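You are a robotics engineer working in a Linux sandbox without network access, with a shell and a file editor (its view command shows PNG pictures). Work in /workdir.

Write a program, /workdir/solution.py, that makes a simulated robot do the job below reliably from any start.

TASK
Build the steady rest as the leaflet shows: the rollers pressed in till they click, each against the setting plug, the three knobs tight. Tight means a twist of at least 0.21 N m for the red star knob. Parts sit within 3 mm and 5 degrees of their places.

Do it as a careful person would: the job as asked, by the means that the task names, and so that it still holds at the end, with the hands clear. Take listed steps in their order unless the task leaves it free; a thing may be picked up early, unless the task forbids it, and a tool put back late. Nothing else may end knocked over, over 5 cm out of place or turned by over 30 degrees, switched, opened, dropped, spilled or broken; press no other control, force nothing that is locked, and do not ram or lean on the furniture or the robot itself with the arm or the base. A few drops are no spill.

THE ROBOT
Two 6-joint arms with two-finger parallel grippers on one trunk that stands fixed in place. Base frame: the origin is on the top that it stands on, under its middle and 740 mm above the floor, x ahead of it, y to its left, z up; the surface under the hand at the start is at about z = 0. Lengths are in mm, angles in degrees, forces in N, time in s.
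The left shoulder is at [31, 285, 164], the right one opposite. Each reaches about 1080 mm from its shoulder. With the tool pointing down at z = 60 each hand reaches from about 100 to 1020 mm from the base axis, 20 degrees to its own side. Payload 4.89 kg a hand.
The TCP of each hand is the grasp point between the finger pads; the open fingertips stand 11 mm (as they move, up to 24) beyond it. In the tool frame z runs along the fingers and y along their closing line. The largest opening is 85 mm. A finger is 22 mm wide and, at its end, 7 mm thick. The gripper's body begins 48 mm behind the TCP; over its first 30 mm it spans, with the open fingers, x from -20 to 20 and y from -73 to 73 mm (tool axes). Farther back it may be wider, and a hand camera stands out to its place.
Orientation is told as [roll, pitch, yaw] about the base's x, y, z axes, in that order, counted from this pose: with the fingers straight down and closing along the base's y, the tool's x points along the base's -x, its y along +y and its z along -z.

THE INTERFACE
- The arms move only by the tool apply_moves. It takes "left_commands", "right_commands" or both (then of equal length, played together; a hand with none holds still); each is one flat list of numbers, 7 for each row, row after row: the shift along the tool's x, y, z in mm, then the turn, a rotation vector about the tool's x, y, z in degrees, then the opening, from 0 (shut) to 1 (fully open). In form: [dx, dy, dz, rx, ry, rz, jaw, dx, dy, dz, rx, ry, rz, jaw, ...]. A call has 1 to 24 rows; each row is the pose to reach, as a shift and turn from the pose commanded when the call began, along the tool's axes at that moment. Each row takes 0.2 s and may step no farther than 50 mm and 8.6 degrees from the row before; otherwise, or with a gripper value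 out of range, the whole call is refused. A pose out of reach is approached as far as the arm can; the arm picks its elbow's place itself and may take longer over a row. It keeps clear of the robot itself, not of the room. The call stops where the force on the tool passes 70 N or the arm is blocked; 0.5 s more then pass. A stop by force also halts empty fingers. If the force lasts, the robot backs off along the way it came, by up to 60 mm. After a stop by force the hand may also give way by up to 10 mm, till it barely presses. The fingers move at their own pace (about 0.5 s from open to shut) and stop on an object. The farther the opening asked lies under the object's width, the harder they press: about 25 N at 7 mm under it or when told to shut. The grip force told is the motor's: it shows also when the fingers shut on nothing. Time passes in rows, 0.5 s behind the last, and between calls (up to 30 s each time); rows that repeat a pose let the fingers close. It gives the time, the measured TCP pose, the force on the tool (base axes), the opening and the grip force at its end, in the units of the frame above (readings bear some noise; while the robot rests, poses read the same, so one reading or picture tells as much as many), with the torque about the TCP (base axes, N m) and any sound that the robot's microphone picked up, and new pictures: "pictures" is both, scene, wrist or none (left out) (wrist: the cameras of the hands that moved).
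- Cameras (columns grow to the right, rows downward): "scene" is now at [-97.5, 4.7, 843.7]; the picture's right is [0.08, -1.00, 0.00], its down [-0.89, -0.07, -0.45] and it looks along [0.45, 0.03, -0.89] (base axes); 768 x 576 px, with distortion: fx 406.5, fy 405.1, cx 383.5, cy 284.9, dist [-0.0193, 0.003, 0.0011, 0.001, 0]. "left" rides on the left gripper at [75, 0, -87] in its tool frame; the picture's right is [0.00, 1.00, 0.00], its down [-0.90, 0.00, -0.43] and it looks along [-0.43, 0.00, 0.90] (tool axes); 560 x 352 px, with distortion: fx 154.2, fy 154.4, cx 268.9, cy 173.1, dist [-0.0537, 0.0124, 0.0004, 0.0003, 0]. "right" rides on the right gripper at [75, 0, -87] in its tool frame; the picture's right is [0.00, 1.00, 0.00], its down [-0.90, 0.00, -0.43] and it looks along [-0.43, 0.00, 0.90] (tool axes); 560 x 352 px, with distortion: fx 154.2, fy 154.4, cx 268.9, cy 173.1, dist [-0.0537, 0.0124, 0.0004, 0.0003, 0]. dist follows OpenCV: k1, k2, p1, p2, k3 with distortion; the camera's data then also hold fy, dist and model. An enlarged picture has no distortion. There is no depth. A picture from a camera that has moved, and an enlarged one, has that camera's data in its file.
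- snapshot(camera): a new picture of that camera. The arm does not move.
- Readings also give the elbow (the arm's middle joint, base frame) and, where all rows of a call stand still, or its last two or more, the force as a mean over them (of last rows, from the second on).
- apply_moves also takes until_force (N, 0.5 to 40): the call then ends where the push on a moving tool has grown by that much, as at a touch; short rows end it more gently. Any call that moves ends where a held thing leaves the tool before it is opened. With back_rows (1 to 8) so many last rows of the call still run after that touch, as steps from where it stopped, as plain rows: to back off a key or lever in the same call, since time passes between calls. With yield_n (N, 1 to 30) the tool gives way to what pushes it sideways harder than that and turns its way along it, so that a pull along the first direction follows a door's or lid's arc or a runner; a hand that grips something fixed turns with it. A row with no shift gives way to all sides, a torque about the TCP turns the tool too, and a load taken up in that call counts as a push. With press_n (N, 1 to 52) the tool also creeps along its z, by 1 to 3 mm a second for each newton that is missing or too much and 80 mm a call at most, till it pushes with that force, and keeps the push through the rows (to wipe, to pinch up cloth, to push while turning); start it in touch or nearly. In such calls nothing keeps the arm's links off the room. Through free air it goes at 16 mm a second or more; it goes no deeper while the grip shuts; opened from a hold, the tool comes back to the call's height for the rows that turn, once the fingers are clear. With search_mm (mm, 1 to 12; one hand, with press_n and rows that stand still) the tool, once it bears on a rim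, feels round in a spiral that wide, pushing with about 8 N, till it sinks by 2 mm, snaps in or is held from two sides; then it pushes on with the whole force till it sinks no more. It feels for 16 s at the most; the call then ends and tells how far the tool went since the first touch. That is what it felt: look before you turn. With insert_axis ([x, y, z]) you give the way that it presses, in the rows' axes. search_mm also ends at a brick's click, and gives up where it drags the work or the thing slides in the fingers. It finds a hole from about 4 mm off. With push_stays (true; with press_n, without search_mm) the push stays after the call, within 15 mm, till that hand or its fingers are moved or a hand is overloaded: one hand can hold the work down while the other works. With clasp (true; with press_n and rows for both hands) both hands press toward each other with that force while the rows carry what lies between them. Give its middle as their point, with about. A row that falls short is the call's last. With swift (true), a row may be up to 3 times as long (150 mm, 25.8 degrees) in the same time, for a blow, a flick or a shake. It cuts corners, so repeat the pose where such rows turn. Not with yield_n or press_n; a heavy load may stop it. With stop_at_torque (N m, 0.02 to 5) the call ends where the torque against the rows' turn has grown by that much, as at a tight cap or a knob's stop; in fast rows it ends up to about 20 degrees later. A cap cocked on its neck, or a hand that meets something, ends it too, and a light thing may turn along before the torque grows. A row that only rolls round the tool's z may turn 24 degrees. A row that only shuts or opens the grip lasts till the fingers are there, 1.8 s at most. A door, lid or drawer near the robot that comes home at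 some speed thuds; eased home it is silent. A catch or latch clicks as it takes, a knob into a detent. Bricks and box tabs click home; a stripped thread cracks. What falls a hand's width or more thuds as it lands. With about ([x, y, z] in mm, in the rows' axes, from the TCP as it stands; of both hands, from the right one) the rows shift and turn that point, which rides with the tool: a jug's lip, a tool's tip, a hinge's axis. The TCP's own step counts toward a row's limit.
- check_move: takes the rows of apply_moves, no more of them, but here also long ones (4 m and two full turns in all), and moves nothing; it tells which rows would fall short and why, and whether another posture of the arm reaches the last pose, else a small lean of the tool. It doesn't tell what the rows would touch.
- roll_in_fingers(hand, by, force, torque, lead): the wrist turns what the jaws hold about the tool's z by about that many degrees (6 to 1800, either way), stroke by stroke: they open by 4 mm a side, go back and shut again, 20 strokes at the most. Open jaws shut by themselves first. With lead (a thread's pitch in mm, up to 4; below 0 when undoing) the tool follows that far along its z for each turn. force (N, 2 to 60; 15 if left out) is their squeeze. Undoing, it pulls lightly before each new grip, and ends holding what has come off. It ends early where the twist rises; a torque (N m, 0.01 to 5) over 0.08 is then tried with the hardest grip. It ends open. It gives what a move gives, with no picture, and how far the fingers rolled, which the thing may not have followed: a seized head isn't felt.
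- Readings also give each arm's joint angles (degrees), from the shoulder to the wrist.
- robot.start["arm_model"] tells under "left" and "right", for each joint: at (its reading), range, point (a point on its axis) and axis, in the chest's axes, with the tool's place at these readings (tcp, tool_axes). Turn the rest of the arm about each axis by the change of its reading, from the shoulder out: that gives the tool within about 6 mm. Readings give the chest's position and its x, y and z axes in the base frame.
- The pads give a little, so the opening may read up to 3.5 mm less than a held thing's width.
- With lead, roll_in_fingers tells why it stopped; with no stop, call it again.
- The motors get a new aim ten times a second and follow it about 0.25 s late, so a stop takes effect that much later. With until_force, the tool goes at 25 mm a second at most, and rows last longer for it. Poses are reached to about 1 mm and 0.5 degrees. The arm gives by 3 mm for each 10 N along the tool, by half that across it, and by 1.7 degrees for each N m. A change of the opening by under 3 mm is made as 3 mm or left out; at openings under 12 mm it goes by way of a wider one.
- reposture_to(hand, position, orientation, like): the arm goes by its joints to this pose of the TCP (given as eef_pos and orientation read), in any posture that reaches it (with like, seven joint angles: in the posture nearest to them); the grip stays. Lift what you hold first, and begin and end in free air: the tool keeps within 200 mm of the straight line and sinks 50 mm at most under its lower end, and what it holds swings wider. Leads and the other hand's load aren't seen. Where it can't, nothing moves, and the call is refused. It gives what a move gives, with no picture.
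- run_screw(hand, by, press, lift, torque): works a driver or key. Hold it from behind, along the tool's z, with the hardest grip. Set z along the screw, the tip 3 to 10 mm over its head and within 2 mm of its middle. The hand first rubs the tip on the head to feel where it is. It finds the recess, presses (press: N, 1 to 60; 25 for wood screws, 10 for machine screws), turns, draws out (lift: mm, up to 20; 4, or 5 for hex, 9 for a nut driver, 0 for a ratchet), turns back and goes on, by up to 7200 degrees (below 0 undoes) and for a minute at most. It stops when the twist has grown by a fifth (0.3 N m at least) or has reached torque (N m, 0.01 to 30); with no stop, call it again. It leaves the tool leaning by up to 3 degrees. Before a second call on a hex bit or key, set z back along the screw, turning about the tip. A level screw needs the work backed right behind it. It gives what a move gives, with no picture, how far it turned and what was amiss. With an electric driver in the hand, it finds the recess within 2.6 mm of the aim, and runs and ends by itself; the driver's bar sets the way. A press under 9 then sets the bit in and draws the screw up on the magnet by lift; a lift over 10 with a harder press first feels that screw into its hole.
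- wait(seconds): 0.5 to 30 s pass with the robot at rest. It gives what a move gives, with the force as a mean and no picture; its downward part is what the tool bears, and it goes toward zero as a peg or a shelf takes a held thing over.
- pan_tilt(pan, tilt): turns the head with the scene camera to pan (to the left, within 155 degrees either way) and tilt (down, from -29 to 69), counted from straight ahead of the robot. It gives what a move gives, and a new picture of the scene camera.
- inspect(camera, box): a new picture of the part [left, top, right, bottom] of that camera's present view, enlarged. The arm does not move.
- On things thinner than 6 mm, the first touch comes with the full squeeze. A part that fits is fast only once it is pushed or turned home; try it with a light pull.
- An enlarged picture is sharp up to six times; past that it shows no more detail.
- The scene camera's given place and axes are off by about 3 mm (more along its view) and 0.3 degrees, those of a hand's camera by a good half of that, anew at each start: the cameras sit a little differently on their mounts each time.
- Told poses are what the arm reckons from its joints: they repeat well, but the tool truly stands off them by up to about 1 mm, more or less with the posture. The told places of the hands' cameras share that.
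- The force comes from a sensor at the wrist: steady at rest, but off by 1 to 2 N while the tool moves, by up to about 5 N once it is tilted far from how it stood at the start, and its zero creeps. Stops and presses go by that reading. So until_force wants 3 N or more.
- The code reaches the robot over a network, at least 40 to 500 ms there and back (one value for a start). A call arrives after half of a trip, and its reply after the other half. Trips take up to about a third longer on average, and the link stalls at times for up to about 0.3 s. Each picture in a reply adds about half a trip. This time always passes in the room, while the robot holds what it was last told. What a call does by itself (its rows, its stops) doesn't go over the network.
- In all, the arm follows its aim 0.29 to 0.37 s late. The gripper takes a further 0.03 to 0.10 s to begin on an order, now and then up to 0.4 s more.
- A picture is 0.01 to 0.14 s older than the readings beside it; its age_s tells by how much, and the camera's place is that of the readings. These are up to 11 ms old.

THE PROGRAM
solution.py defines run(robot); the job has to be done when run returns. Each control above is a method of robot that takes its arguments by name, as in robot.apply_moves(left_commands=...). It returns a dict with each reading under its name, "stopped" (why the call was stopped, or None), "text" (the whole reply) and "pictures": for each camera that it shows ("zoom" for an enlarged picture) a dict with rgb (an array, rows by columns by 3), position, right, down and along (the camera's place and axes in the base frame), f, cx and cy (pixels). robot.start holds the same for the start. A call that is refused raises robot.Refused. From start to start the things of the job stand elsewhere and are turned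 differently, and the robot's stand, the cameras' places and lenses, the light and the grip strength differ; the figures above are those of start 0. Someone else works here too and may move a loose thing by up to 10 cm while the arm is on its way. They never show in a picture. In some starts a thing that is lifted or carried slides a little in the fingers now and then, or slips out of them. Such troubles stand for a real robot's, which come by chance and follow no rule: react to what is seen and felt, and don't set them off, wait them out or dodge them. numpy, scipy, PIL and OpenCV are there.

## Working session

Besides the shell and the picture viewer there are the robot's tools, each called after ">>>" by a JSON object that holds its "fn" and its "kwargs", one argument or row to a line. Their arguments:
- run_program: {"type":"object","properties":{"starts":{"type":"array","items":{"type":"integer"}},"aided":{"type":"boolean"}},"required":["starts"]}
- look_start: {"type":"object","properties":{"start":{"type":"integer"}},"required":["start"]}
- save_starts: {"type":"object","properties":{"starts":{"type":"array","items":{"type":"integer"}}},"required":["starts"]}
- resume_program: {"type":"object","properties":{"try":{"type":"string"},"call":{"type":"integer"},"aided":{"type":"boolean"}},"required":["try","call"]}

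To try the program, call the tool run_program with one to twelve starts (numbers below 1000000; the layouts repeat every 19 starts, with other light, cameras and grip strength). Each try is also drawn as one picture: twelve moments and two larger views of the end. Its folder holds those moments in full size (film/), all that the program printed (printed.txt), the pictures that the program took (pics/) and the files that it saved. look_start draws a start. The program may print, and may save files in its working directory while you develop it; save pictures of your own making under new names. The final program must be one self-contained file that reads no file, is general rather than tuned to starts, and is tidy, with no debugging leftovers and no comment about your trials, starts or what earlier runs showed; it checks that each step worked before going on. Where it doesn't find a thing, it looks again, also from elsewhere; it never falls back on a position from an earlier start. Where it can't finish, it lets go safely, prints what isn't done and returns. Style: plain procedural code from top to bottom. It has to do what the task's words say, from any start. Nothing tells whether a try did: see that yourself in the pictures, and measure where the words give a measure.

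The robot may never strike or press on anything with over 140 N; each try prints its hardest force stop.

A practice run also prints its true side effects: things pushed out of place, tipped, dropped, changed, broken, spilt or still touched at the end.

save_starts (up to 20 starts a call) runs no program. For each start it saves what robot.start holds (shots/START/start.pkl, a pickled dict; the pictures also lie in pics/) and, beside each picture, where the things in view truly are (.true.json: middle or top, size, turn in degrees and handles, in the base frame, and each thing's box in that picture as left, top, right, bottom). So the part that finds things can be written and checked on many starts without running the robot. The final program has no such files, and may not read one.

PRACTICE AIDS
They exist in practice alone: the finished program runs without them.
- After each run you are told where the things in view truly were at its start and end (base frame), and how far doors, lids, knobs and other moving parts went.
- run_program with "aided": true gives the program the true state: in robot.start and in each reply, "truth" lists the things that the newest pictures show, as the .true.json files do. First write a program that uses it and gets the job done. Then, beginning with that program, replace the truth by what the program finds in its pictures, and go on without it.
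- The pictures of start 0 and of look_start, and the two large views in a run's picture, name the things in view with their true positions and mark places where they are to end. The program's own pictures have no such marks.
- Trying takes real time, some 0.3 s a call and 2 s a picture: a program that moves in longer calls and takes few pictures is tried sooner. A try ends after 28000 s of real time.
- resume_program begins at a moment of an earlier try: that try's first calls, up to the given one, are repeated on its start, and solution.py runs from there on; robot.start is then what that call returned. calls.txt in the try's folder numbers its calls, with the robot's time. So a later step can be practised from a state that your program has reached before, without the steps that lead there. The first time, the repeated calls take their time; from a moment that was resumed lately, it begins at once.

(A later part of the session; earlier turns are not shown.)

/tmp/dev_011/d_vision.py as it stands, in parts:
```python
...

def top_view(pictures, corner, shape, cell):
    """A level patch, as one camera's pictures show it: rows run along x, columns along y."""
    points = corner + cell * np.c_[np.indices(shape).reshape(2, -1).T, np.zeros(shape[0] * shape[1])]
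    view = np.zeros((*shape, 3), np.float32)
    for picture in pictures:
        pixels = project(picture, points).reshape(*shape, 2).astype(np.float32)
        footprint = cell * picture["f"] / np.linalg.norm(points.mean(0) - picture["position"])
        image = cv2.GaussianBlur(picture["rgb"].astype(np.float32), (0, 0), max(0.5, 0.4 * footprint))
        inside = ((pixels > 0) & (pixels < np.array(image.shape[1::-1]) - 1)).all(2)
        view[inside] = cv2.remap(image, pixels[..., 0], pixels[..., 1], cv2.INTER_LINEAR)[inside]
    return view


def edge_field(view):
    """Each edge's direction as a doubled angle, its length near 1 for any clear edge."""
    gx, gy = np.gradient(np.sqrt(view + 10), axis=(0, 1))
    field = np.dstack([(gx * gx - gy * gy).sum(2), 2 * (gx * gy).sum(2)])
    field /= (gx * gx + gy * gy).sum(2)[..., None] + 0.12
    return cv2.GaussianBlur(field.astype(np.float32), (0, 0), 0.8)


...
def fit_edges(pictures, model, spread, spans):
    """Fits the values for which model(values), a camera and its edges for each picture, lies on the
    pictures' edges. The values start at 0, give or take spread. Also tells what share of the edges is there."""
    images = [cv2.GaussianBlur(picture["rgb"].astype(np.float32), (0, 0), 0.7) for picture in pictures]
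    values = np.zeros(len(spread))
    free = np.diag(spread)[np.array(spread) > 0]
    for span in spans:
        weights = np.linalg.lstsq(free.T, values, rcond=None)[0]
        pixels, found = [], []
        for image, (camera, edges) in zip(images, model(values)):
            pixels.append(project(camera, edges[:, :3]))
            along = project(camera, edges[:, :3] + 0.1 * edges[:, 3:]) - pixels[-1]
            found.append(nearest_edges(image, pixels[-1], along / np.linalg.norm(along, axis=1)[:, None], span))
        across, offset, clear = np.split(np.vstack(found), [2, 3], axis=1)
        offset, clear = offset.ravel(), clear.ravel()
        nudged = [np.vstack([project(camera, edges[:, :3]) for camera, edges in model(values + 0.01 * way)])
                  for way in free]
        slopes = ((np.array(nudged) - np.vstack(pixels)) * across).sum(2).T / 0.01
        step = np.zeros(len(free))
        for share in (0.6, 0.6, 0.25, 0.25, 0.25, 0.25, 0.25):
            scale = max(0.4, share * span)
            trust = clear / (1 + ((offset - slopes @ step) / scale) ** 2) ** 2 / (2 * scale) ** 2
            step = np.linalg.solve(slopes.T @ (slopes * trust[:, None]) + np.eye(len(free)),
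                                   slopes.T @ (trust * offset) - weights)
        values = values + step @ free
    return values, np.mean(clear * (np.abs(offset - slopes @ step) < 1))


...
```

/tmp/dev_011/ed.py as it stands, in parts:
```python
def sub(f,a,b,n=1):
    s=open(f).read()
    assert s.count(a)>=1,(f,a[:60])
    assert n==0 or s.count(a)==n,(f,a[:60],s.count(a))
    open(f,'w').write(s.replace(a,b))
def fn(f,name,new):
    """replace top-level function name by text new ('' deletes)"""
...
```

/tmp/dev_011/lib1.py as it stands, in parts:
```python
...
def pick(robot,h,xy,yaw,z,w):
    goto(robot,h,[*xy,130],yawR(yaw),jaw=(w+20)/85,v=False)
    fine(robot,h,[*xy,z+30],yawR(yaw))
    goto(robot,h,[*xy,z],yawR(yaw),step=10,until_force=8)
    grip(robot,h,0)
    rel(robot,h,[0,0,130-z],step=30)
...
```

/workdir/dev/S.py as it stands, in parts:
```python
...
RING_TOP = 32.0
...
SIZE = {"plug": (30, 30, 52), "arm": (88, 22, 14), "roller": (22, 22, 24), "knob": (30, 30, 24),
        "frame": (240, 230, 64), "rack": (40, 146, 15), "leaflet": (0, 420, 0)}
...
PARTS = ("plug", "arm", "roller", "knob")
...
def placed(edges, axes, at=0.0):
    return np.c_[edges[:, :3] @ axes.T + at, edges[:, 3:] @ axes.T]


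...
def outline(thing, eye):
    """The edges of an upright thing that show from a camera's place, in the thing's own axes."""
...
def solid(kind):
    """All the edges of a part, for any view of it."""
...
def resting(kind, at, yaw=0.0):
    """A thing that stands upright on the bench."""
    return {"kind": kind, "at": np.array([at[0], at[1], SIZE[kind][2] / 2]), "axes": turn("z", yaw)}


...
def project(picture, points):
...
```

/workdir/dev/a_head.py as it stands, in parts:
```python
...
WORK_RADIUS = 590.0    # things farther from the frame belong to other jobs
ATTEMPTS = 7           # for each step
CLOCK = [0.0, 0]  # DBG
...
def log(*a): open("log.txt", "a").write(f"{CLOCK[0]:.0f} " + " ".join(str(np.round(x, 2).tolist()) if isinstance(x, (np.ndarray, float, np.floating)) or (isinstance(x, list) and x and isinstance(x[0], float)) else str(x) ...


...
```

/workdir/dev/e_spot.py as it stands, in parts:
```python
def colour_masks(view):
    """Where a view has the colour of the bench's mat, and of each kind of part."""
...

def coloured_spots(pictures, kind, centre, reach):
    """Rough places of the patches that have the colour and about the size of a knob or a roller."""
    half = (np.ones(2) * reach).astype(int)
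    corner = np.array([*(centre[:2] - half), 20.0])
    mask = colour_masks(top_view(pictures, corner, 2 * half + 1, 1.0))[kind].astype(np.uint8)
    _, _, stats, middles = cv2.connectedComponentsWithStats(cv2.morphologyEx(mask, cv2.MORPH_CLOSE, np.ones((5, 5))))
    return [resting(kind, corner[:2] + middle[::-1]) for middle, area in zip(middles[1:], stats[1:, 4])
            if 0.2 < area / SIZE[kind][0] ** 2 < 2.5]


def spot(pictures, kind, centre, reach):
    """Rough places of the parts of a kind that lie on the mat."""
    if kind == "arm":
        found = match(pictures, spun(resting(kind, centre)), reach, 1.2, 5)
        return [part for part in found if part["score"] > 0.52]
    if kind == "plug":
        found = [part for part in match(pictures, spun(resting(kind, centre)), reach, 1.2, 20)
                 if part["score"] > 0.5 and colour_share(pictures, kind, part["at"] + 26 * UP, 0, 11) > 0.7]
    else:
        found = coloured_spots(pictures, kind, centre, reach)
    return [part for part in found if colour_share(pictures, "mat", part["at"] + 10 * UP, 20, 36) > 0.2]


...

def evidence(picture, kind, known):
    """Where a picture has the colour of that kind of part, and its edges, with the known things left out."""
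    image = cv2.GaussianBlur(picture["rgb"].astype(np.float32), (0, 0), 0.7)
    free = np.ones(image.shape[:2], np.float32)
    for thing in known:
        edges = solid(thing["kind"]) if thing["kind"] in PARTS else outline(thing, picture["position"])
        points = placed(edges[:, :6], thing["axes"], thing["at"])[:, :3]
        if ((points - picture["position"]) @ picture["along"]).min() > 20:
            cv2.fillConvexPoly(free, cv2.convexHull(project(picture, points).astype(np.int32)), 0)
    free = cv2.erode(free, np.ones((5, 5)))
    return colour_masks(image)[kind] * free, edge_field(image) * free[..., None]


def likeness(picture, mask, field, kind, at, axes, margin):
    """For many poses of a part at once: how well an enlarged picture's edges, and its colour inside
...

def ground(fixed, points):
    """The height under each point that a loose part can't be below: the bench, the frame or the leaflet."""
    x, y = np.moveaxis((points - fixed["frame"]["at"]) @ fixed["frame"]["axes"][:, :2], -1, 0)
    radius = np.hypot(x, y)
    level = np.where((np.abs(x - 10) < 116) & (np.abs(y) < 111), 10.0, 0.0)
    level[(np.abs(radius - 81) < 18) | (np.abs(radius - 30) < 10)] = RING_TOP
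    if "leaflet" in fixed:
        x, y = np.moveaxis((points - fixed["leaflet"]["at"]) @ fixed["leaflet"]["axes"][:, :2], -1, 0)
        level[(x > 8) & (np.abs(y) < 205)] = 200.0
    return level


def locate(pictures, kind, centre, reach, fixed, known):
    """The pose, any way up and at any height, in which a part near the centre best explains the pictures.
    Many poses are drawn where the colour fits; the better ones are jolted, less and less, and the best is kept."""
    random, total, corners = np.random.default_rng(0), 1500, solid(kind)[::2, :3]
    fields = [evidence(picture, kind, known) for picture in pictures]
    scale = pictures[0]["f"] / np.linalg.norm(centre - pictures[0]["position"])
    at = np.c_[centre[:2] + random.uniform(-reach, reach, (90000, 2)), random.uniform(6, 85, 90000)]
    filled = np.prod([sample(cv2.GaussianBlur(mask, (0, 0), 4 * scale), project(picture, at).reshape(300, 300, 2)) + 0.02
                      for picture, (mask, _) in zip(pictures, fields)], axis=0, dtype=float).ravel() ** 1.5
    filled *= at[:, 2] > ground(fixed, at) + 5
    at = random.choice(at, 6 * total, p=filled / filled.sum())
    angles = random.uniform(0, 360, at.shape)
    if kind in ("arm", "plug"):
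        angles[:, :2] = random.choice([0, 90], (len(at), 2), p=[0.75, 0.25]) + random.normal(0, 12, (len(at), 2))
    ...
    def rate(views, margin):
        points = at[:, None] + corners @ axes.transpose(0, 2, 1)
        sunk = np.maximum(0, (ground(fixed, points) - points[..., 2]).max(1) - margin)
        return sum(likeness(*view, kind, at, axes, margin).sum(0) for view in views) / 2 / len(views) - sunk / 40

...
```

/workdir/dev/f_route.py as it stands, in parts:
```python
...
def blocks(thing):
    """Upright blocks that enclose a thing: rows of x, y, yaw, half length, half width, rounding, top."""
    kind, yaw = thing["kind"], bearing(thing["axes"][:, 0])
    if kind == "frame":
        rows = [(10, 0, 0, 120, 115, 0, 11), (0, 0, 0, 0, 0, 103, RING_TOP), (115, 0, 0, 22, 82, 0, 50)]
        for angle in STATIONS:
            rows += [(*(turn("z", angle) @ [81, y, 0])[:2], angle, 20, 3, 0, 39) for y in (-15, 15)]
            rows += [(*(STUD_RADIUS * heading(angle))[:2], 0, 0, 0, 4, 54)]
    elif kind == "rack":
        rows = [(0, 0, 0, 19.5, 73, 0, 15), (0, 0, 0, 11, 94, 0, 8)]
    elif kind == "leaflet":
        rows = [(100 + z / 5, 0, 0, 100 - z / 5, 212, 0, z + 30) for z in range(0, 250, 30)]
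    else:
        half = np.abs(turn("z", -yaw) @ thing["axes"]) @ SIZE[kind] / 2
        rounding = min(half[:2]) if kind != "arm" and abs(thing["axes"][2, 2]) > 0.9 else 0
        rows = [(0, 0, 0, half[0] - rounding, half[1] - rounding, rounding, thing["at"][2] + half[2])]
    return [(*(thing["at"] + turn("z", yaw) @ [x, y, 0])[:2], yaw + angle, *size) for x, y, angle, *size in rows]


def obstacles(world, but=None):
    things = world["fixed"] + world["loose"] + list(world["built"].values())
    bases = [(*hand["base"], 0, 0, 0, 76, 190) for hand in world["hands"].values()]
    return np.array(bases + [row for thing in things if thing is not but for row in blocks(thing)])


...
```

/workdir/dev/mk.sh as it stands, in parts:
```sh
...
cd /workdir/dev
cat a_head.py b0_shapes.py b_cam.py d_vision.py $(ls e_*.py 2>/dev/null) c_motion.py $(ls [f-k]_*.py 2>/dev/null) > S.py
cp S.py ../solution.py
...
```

```bash
cd /workdir/runs; for s in 2 5 7 13 16; do echo "== $s"; grep  "passed its limit" 013_start$s/log.txt | sed 's/stopped in row.*hand)//; s/(the readings.*one//' ; grep survey 013_start$s/log.txt | head -1 | cut -c1-170; done; ls 013_start2 013_start2/film; grep -n -B3 -A2 "^[0-9]* *91[0-9]\." 013_start2/calls.txt | cut -c1-200 | head -20; tail -5 013_start2/calls.txt | cut -c1-300
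```

```text
== 2
918   ! None : the force on the tool passed its limit at 80 N  [614.8, 189.5, 174.1]
20 survey ['frame[263.2, -12.0, 32.0]y0.1t0.0s0.60u0.79', 'leaflet[445.2, -127.7, 0.0]y2.0t0.0s0.79u0.00', 'rack[353.2, -273.9, 7.5]y0.2t0.0s0.73u0.41', 'plug[78.8, -184.
== 5
1142   ! None : the force on the tool passed its limit at 70 N  [587.5, 437.6, 174.7]
1187   ! None : the force on the tool passed its limit at 70 N  [611.7, 399.5, 203.6]
19 survey ['frame[260.9, 42.6, 32.0]y-0.1t0.0s0.57u0.74', 'leaflet[458.9, 118.3, 0.0]y-3.0t0.0s0.80u0.00', 'rack[349.5, -220.7, 7.5]y-0.1t0.0s0.80u0.42', 'plug[136.4, -12
== 7
716   ! None : the force on the tool passed its limit at 70 N  [610.8, -241.0, 175.2]
750   ! None : the force on the tool passed its limit at 73 N  [613.0, -247.4, 176.4]
17 survey ['frame[256.3, 38.7, 32.0]y-0.1t0.0s0.55u0.73', 'leaflet[462.3, 38.3, 0.0]y0.0t0.0s0.90u0.00', 'rack[345.8, -224.9, 7.5]y0.2t0.0s0.72u0.40', 'plug[243.2, -153.6
== 13
928   ! None : the force on the tool passed its limit at 77 N  [709.3, -289.3, 217.0]
18 survey ['frame[358.9, -6.3, 32.0]y0.1t0.0s0.55u0.78', 'leaflet[564.9, -5.9, 0.0]y0.0t0.0s0.92u0.00', 'rack[448.7, -270.3, 7.5]y-0.0t0.0s0.80u0.41', 'plug[251.6, -276.0
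== 16
828   ! None : the force on the tool passed its limit at 81 N  [614.5, -370.4, 176.1]
18 survey ['frame[265.2, -7.0, 32.0]y-0.3t0.0s0.57u0.86', 'leaflet[471.2, -7.9, 0.0]y0.0t0.0s0.88u0.00', 'rack[353.8, -272.4, 7.5]y-0.4t0.0s0.80u0.44', 'plug[71.6, -109.2
013_start2:
calls.txt
film
film.png
log.txt
pics
printed.txt
rec.pkl
solution.py

013_start2/film:
00_0s.png
01_39s.png
02_66s.png
03_111s.png
04_172s.png
05_244s.png
06_316s.png
07_429s.png
08_569s.png
09_755s.png
10_840s.png
11_935s.png
447-447 900.8 s apply_moves
448-448 902.0 s apply_moves
449-449 908.7 s apply_moves
450:450 910.0 s apply_moves
451:451 910.2 s check_move
452:452 913.1 s apply_moves
453:453 913.4 s inspect
454:454 913.7 s check_move
455:455 917.9 s apply_moves
456:456 918.1 s inspect
457:457 918.4 s check_move
458-458 920.9 s apply_moves
459-459 922.3 s apply_moves
459 922.3 s apply_moves
460 923.8 s apply_moves
461 924.0 s check_move
462 929.0 s apply_moves
463 934.7 s apply_moves
```

View /workdir/runs/013_start16/film.png

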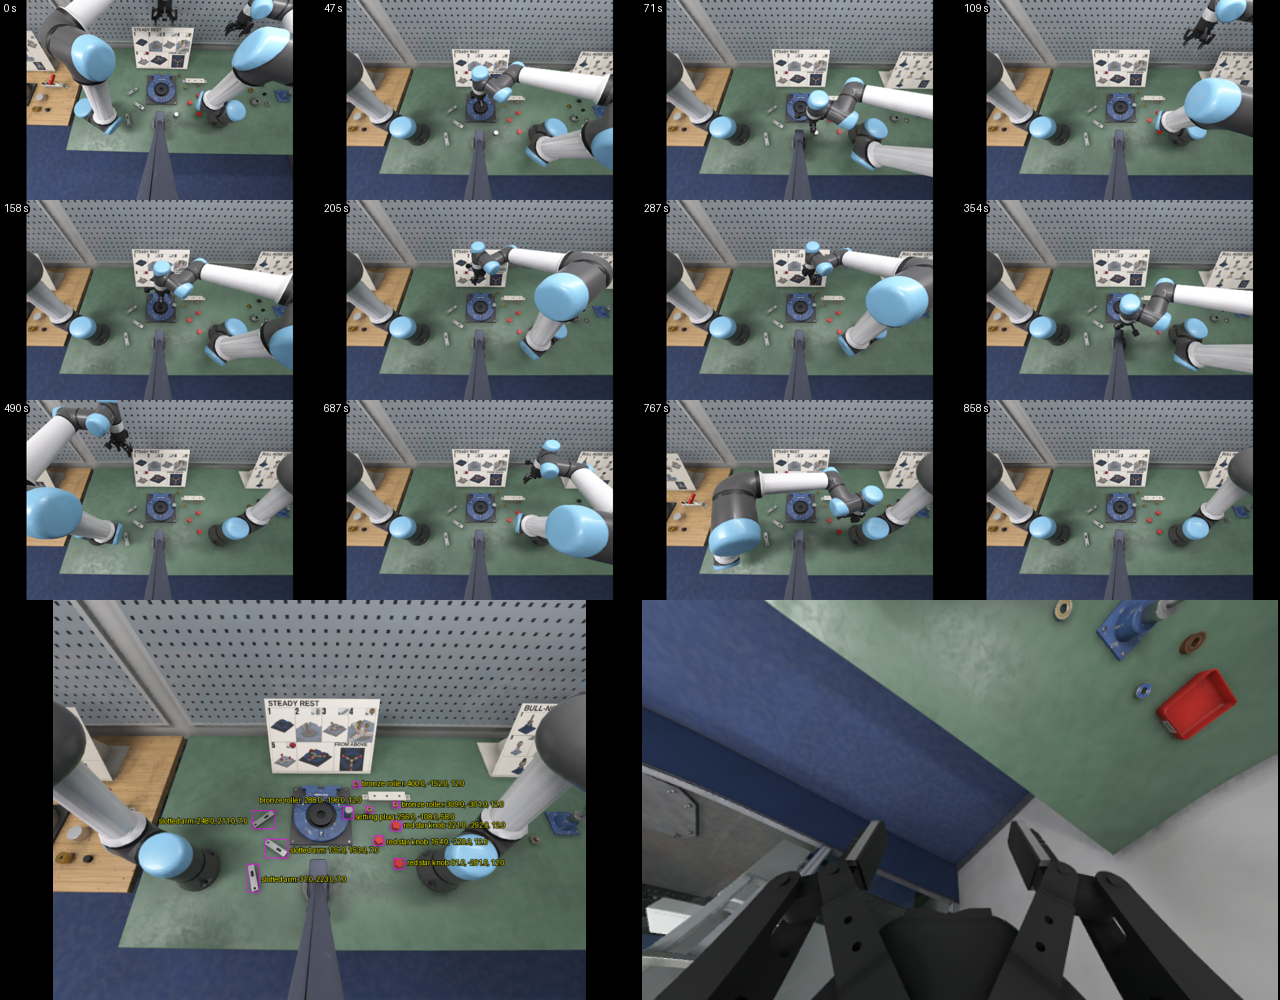

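```bash
cd /workdir/runs; for d in 011_*; do echo "== $d"; grep -E "gaps|slide|seat knob|roll " $d/log.txt | cut -c1-170; done | head -90
```

```text
== 011_start12
== 011_start16
307   gaps [3.54, 5.2, 2.46] plug [0.04, -0.49, 12.0] [0.98, 0.95, 0.94, 0.83]
317   slide 3.54 4.2 [4.0, 1.3, 0.5] False
330   slide 5.2 5.3 [-2.9, 0.2, 0.5] False
344   slide 2.46 3.77 [0.1, -0.1, 0.7] True
348   gaps [-0.03, -0.23, -0.24] plug [-0.45, -0.11, 12.0] [0.96, 0.93, 0.92, 0.91]
480   roll None 910.0 [-0.4, 0.7, -4.9] [-0.1, 0.4, 0.3]
548   roll the twist at the wrist rose to the torque asked for 745.0 [-0.3, 0.7, -7.1] [0.1, 0.0, -0.3]
552   seat knob[299.3, 59.3, 58.0]y46.4t0.0s0.74u0.84 [0.43, -0.35, 0.0] | dz -0.15 tilt 0.32 u 0.84
650   roll None 910.0 [0.5, -0.3, -3.8] [-0.3, 0.0, -0.1]
715   roll the twist at the wrist rose to the torque asked for 745.0 [-0.2, -0.1, -7.0] [0.0, -0.5, 0.5]
719   seat knob[179.4, -10.1, 58.0]y44.5t0.0s0.79u0.94 [0.55, -0.54, 0.0] | dz -0.39 tilt 0.46 u 0.93
818   roll None 910.0 [0.4, -0.6, -4.3] [-0.3, 0.0, 0.0]
883   roll the twist at the wrist rose to the torque asked for 745.0 [-0.1, -0.8, -7.1] [-0.3, -0.5, 0.0]
887   seat knob[299.3, -79.2, 58.0]y48.4t0.0s0.67u0.83 [0.41, -0.3, 0.0] | dz -0.21 tilt 0.45 u 0.83
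889   gaps [-0.04, -0.17, -0.18] plug [0.18, -0.01, 12.0] [0.93, 0.82, 0.9, 0.8]
== 011_start18
422   gaps [4.53, 3.33, 0.39] plug [-1.25, 0.71, 12.0] [0.92, 0.93, 0.94, 0.97]
438   slide 4.53 5.22 [0.2, 0.3, 0.5] True
451   slide 3.33 4.7 [-3.6, 0.8, 0.7] False
463   slide 0.39 0.32 [0.3, 0.4, 0.4] True
467   gaps [-0.19, -0.31, -0.01] plug [-0.51, 0.13, 12.0] [0.93, 0.9, 0.92, 0.95]
615   roll None 910.0 [1.1, 0.2, -3.8] [-0.2, 0.6, 0.5]
681   roll the twist at the wrist rose to the torque asked for 743.0 [0.9, 0.7, -6.3] [-0.2, 0.6, 0.4]
685   seat knob[300.3, 210.1, 58.0]y46.5t0.0s0.72u0.78 [0.01, -0.09, 0.0] | dz 0.04 tilt 0.15 u 0.78
784   roll None 910.0 [0.9, 0.0, -3.9] [-0.2, 0.0, 0.4]
852   roll the twist at the wrist rose to the torque asked for 743.0 [1.0, 0.1, -5.3] [0.2, 0.3, 0.2]
856   seat knob[180.5, 141.1, 58.0]y35.9t0.0s0.75u0.85 [0.01, 0.36, 0.0] | dz -0.16 tilt 0.13 u 0.85
951   roll None 910.0 [1.1, 0.3, -3.0] [-0.1, -0.3, 0.6]
1018   roll the twist at the wrist rose to the torque asked for 743.0 [0.9, 0.2, -4.5] [-0.1, 0.4, -0.3]
1022   seat knob[300.6, 71.8, 58.0]y65.4t0.0s0.75u0.83 [-0.04, 0.14, 0.0] | dz -0.25 tilt 0.25 u 0.82
1024   gaps [-0.26, -0.3, 0.03] plug [-0.23, -0.07, 12.0] [0.88, 0.82, 0.89, 0.92]
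== 011_start2
== 011_start4
446   gaps [4.57, 4.44, 4.15] plug [-0.11, -0.19, 12.0] [0.91, 0.88, 0.86, 0.81]
465   slide 4.57 5.23 [0.8, 0.7, 0.2] True
481   slide 4.44 5.4 [-3.5, -0.7, 0.7] False
498   slide 4.15 4.51 [0.6, -0.9, 0.5] True
504   gaps [-0.4, -0.4, -0.24] plug [-0.22, -0.1, 12.0] [0.9, 0.86, 0.86, 0.89]
615   roll None 910.0 [0.1, 0.0, -4.5] [0.0, -0.4, -0.2]
683   roll the twist at the wrist rose to the torque asked for 743.0 [0.1, 0.0, -7.1] [0.1, 0.4, -0.1]
690   seat knob[399.9, 209.1, 58.0]y-1.4t0.0s0.81u0.85 [0.43, -0.13, 0.0] | dz -0.29 tilt 0.27 u 0.84
873   roll None 910.0 [-0.1, 0.0, -3.2] [-0.4, -0.5, -0.1]
939   roll the twist at the wrist rose to the torque asked for 743.0 [-0.2, -0.2, -6.0] [-1.0, -0.4, -0.3]
946   seat knob[280.1, 140.0, 58.0]y18.4t0.0s0.70u0.75 [0.31, 0.15, 0.0] | dz -0.2 tilt 0.37 u 0.74
1131   roll None 910.0 [-0.2, 0.2, -4.0] [0.0, -0.5, 0.1]
1200   roll the twist at the wrist rose to the torque asked for 743.0 [-0.1, 0.5, -5.2] [-0.3, -0.5, 0.6]
1207   seat knob[400.1, 70.9, 58.0]y8.2t0.0s0.80u0.84 [0.46, 0.42, 0.0] | dz -0.5 tilt 0.16 u 0.84
1210   gaps [-0.32, -0.32, -0.2] plug [0.08, 0.32, 12.0] [0.94, 0.7, 0.86, 0.9]
== 011_start8
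394   gaps [5.16, 3.67, 2.41] plug [-0.44, -0.17, 12.0] [0.96, 0.9, 0.87, 0.83]
410   slide 5.16 6.1 [1.0, 0.5, 0.5] True
422   slide 3.67 1.2 [0.3, 0.1, 0.2] True
436   slide 2.41 2.78 [0.9, -0.2, 0.3] True
441   gaps [-0.27, 2.75, -0.23] plug [-0.58, 0.09, 12.0] [0.94, 0.89, 0.85, 0.89]
451   slide 2.75 0.9 [0.6, 0.1, 0.2] True
456   gaps [-0.27, 1.85, -0.21] plug [-0.32, 0.09, 12.0] [0.85, 0.81, 0.96, 0.83]
464   slide 1.85 0.4 [1.5, -0.3, 0.5] True
469   gaps [-0.26, 1.56, -0.19] plug [-0.15, 0.25, 12.0] [0.85, 0.75, 0.95, 0.82]
477   slide 1.56 0.3 [0.4, 0.3, 0.5] True
514   gaps [-0.33, 1.33, -0.29] plug [-0.0, -0.24, 12.0] [0.97, 0.9, 0.91, 0.82]
522   slide 1.33 2.3 [-3.2, 0.5, 0.6] False
528   gaps [-0.27, -0.3, -0.18] plug [0.24, 0.1, 12.0] [0.84, 0.79, 0.91, 0.83]
629   roll None 910.0 [0.4, 0.0, -3.2] [0.1, 0.1, 0.0]
697   roll the twist at the wrist rose to the torque asked for 742.0 [0.3, -0.1, -5.8] [0.6, 0.5, 0.2]
701   seat knob[400.3, 110.1, 58.0]y10.9t0.0s0.74u0.80 [0.48, 0.13, 0.0] | dz -0.31 tilt 0.21 u 0.79
802   roll None 910.0 [0.1, 0.3, -4.3] [0.4, 0.1, 0.1]
868   roll the twist at the wrist rose to the torque asked for 742.0 [0.2, 0.1, -5.8] [0.3, 0.0, 0.0]
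873   seat knob[280.1, 41.0, 58.0]y47.0t0.0s0.75u0.81 [0.28, 0.43, 0.0] | dz -0.4 tilt 0.24 u 0.81
975   roll None 910.0 [0.1, -0.4, -3.2] [0.6, 0.6, 0.3]
1042   roll the twist at the wrist rose to the torque asked for 742.0 [-0.1, -0.4, -4.7] [0.6, 0.7, 0.2]
1046   seat knob[400.1, -28.3, 58.0]y59.7t0.0s0.75u0.82 [0.29, 0.3, 0.0] | dz -0.5 tilt 0.18 u 0.82
1048   gaps [-0.24, -0.27, -0.16] plug [0.15, 0.05, 12.0] [0.85, 0.82, 0.9, 0.84]
```

```bash
cd /workdir/dev; cp -r /workdir/dev /tmp/dev_013; python - <<'E'
from ed import *
# --- shapes / obstacles
sub('f_route.py',"""        rows = [(10, 0, 0, 120, 115, 0, 11), (0, 0, 0, 0, 0, 103, RING_TOP), (115, 0, 0, 22, 82, 0, 50)]
""","""        rows = [(10, 0, 0, 120, 115, 0, 11), (0, 0, 0, 0, 0, 103, RING_TOP), (115, 0, 0, 22, 82, 0, 50),
                (BENCH_DEPTH + 500, 0, 0, 500, 2000, 0, 2000)]
""")
sub('f_route.py','''    things = world["fixed"] + world["loose"] + list(world["built"].values())''','''    things = [*world["fixed"].values(), *world["loose"], *world["built"].values()]''')
sub('a_head.py',"""ATTEMPTS = 7 ""","""BENCH_DEPTH = 400.0    # the hands go no farther behind the frame, for the wall at the back of the bench
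ATTEMPTS = 7 """)
# --- evidence
fn('e_spot.py','evidence','''
def unexplained(picture, known):
    """A mask of the picture that leaves out the known things."""
    free = np.ones(picture["rgb"].shape[:2], np.float32)
    for thing in known:
        edges = solid(thing["kind"]) if thing["kind"] in PARTS else outline(thing, picture["position"])
        points = placed(edges[:, :6], thing["axes"], thing["at"])[:, :3]
        if ((points - picture["position"]) @ picture["along"]).min() > 20:
            cv2.fillConvexPoly(free, cv2.convexHull(project(picture, points).astype(np.int32)), 0)
    return cv2.erode(free, np.ones((5, 5)))


def smoothed(picture, blur):
    return cv2.GaussianBlur(picture["rgb"].astype(np.float32), (0, 0), blur)


def changed_spots(before, now, known, centre, reach):
    """Places where the same views now show something new that isn't a known thing, the largest first."""
    marked = []
    for old, new in zip(before, now):
        change = np.log(smoothed(new, 1.0) + 8) - np.log(smoothed(old, 1.0) + 8)
        change = np.abs(change - np.median(change, axis=(0, 1))).max(2) > 0.15
        change = change * ~colour_masks(smoothed(new, 1.0))["mat"] * unexplained(new, known)
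        marked.append(dict(new, rgb=np.dstack([change] * 3)))
    spots = patches(marked, centre, reach, lambda view: view[..., 0] > 0.5)
    return [place for area, place in sorted(spots, key=lambda spot: -spot[0]) if area > 70]
''')
fn('e_spot.py','coloured_spots','''
def patches(pictures, centre, reach, pick):
    """The areas and places of the patches that pick marks in a view from above."""
    half = (np.ones(2) * reach).astype(int)
    corner = np.array([*(centre[:2] - half), 20.0])
    mask = pick(top_view(pictures, corner, 2 * half + 1, 1.0)).astype(np.uint8)
    _, _, stats, middles = cv2.connectedComponentsWithStats(cv2.morphologyEx(mask, cv2.MORPH_CLOSE, np.ones((5, 5))))
    return list(zip(stats[1:, 4], corner[:2] + middles[1:, ::-1]))
''')
sub('e_spot.py',"""        found = coloured_spots(pictures, kind, centre, reach)
""","""        spots = patches(pictures, centre, reach, lambda view: colour_masks(view)[kind])
        found = [resting(kind, place) for area, place in spots if 0.2 < area / SIZE[kind][0] ** 2 < 2.5]
""")
sub('e_spot.py',"""    fields = [evidence(picture, kind, known) for picture in pictures]
""","""    fields = []
    for picture in pictures:
        image, free = smoothed(picture, BLUR), unexplained(picture, known)
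        fields.append((colour_masks(image)[kind] * free, edge_field(image, FAINT) * free[..., None]))
""")
sub('e_spot.py',"""sum(likeness(*view, kind, at, axes, margin).sum(0) for view in views) / 2 / len(views)""","""sum(np.array([WE, 1 - WE]) @ likeness(*view, kind, at, axes, margin) for view in views) / len(views)""")
sub('e_spot.py',"def ground(","BLUR, FAINT, WE = 1.0, 0.04, 0.65\n\n\ndef ground(")
sub('d_vision.py',"def edge_field(view):","def edge_field(view, faint=0.12):")
sub('d_vision.py',"[..., None] + 0.12","[..., None] + faint")
sub('d_vision.py','''images = [cv2.GaussianBlur(picture["rgb"].astype(np.float32), (0, 0), 0.7) for picture in pictures]''','''images = [smoothed(picture, 0.7) for picture in pictures]''')
sub('d_vision.py','''cv2.GaussianBlur(picture["rgb"].astype(np.float32), (0, 0), max(0.5, 0.4 * footprint))''','''smoothed(picture, max(0.5, 0.4 * footprint))''')
fn('e_spot.py','smoothed','')
sub('d_vision.py',"def top_view(",'''def smoothed(picture, blur):
    return cv2.GaussianBlur(picture["rgb"].astype(np.float32), (0, 0), blur)


def top_view(''')
E
./mk.sh; export OMP_NUM_THREADS=1 OPENBLAS_NUM_THREADS=1; time python t8.py '013_*' plug,arm,roller,knob 36 0.45
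```

```text
pos 20 35 0.52[0.55,0.46]p90 0.53[0.56,0.48]p90 0.53[0.57,0.74]r110 0.54[0.61,0.40]p90 0.54[0.64,0.35]p90 0.55[0.61,0.46]p90 0.55[0.66,0.34]p90 0.57[0.69,0.34]p90 0.61[0.66,0.52]p0 0.61[0.73,0.39]a90 0.62[0.70,0.48]p0 0.64[0.67,0.58]p89 0.65[0.73,0.49]p0 0.65[0.73,0.49]p90
neg 20 11 0.40[0.39,0.43]p 0.39[0.38,0.40]p 0.39[0.32,0.50]p 0.37[0.30,0.51]p 0.30[0.28,0.33]p 0.29[0.30,0.26]p 0.28[0.23,0.38]p 0.26[0.23,0.32]p 0.25[0.21,0.32]p 0.23[0.17,0.33]p
pos 110 39 0.37[0.35,0.40]r110 0.42[0.43,0.39]p90 0.51[0.51,0.49]p90 0.52[0.56,0.46]p90 0.53[0.45,0.68]r90 0.53[0.45,0.68]r90 0.53[0.59,0.42]p90 0.54[0.57,0.49]p90 0.54[0.58,0.46]p90 0.55[0.53,0.57]p90 0.56[0.65,0.40]p90 0.57[0.61,0.48]p90 0.57[0.66,0.42]p90 0.58[0.47,0.78]r90
neg 110 25 0.47[0.44,0.52]p 0.41[0.36,0.50]p 0.40[0.34,0.52]p 0.40[0.30,0.60]p 0.39[0.50,0.19]p 0.38[0.33,0.47]p 0.37[0.33,0.44]p 0.37[0.29,0.51]p 0.36[0.28,0.50]p 0.34[0.30,0.42]p
time 4.5369702382521195
real	4m11.040s
user	7m7.918s
sys	1m4.916s
```

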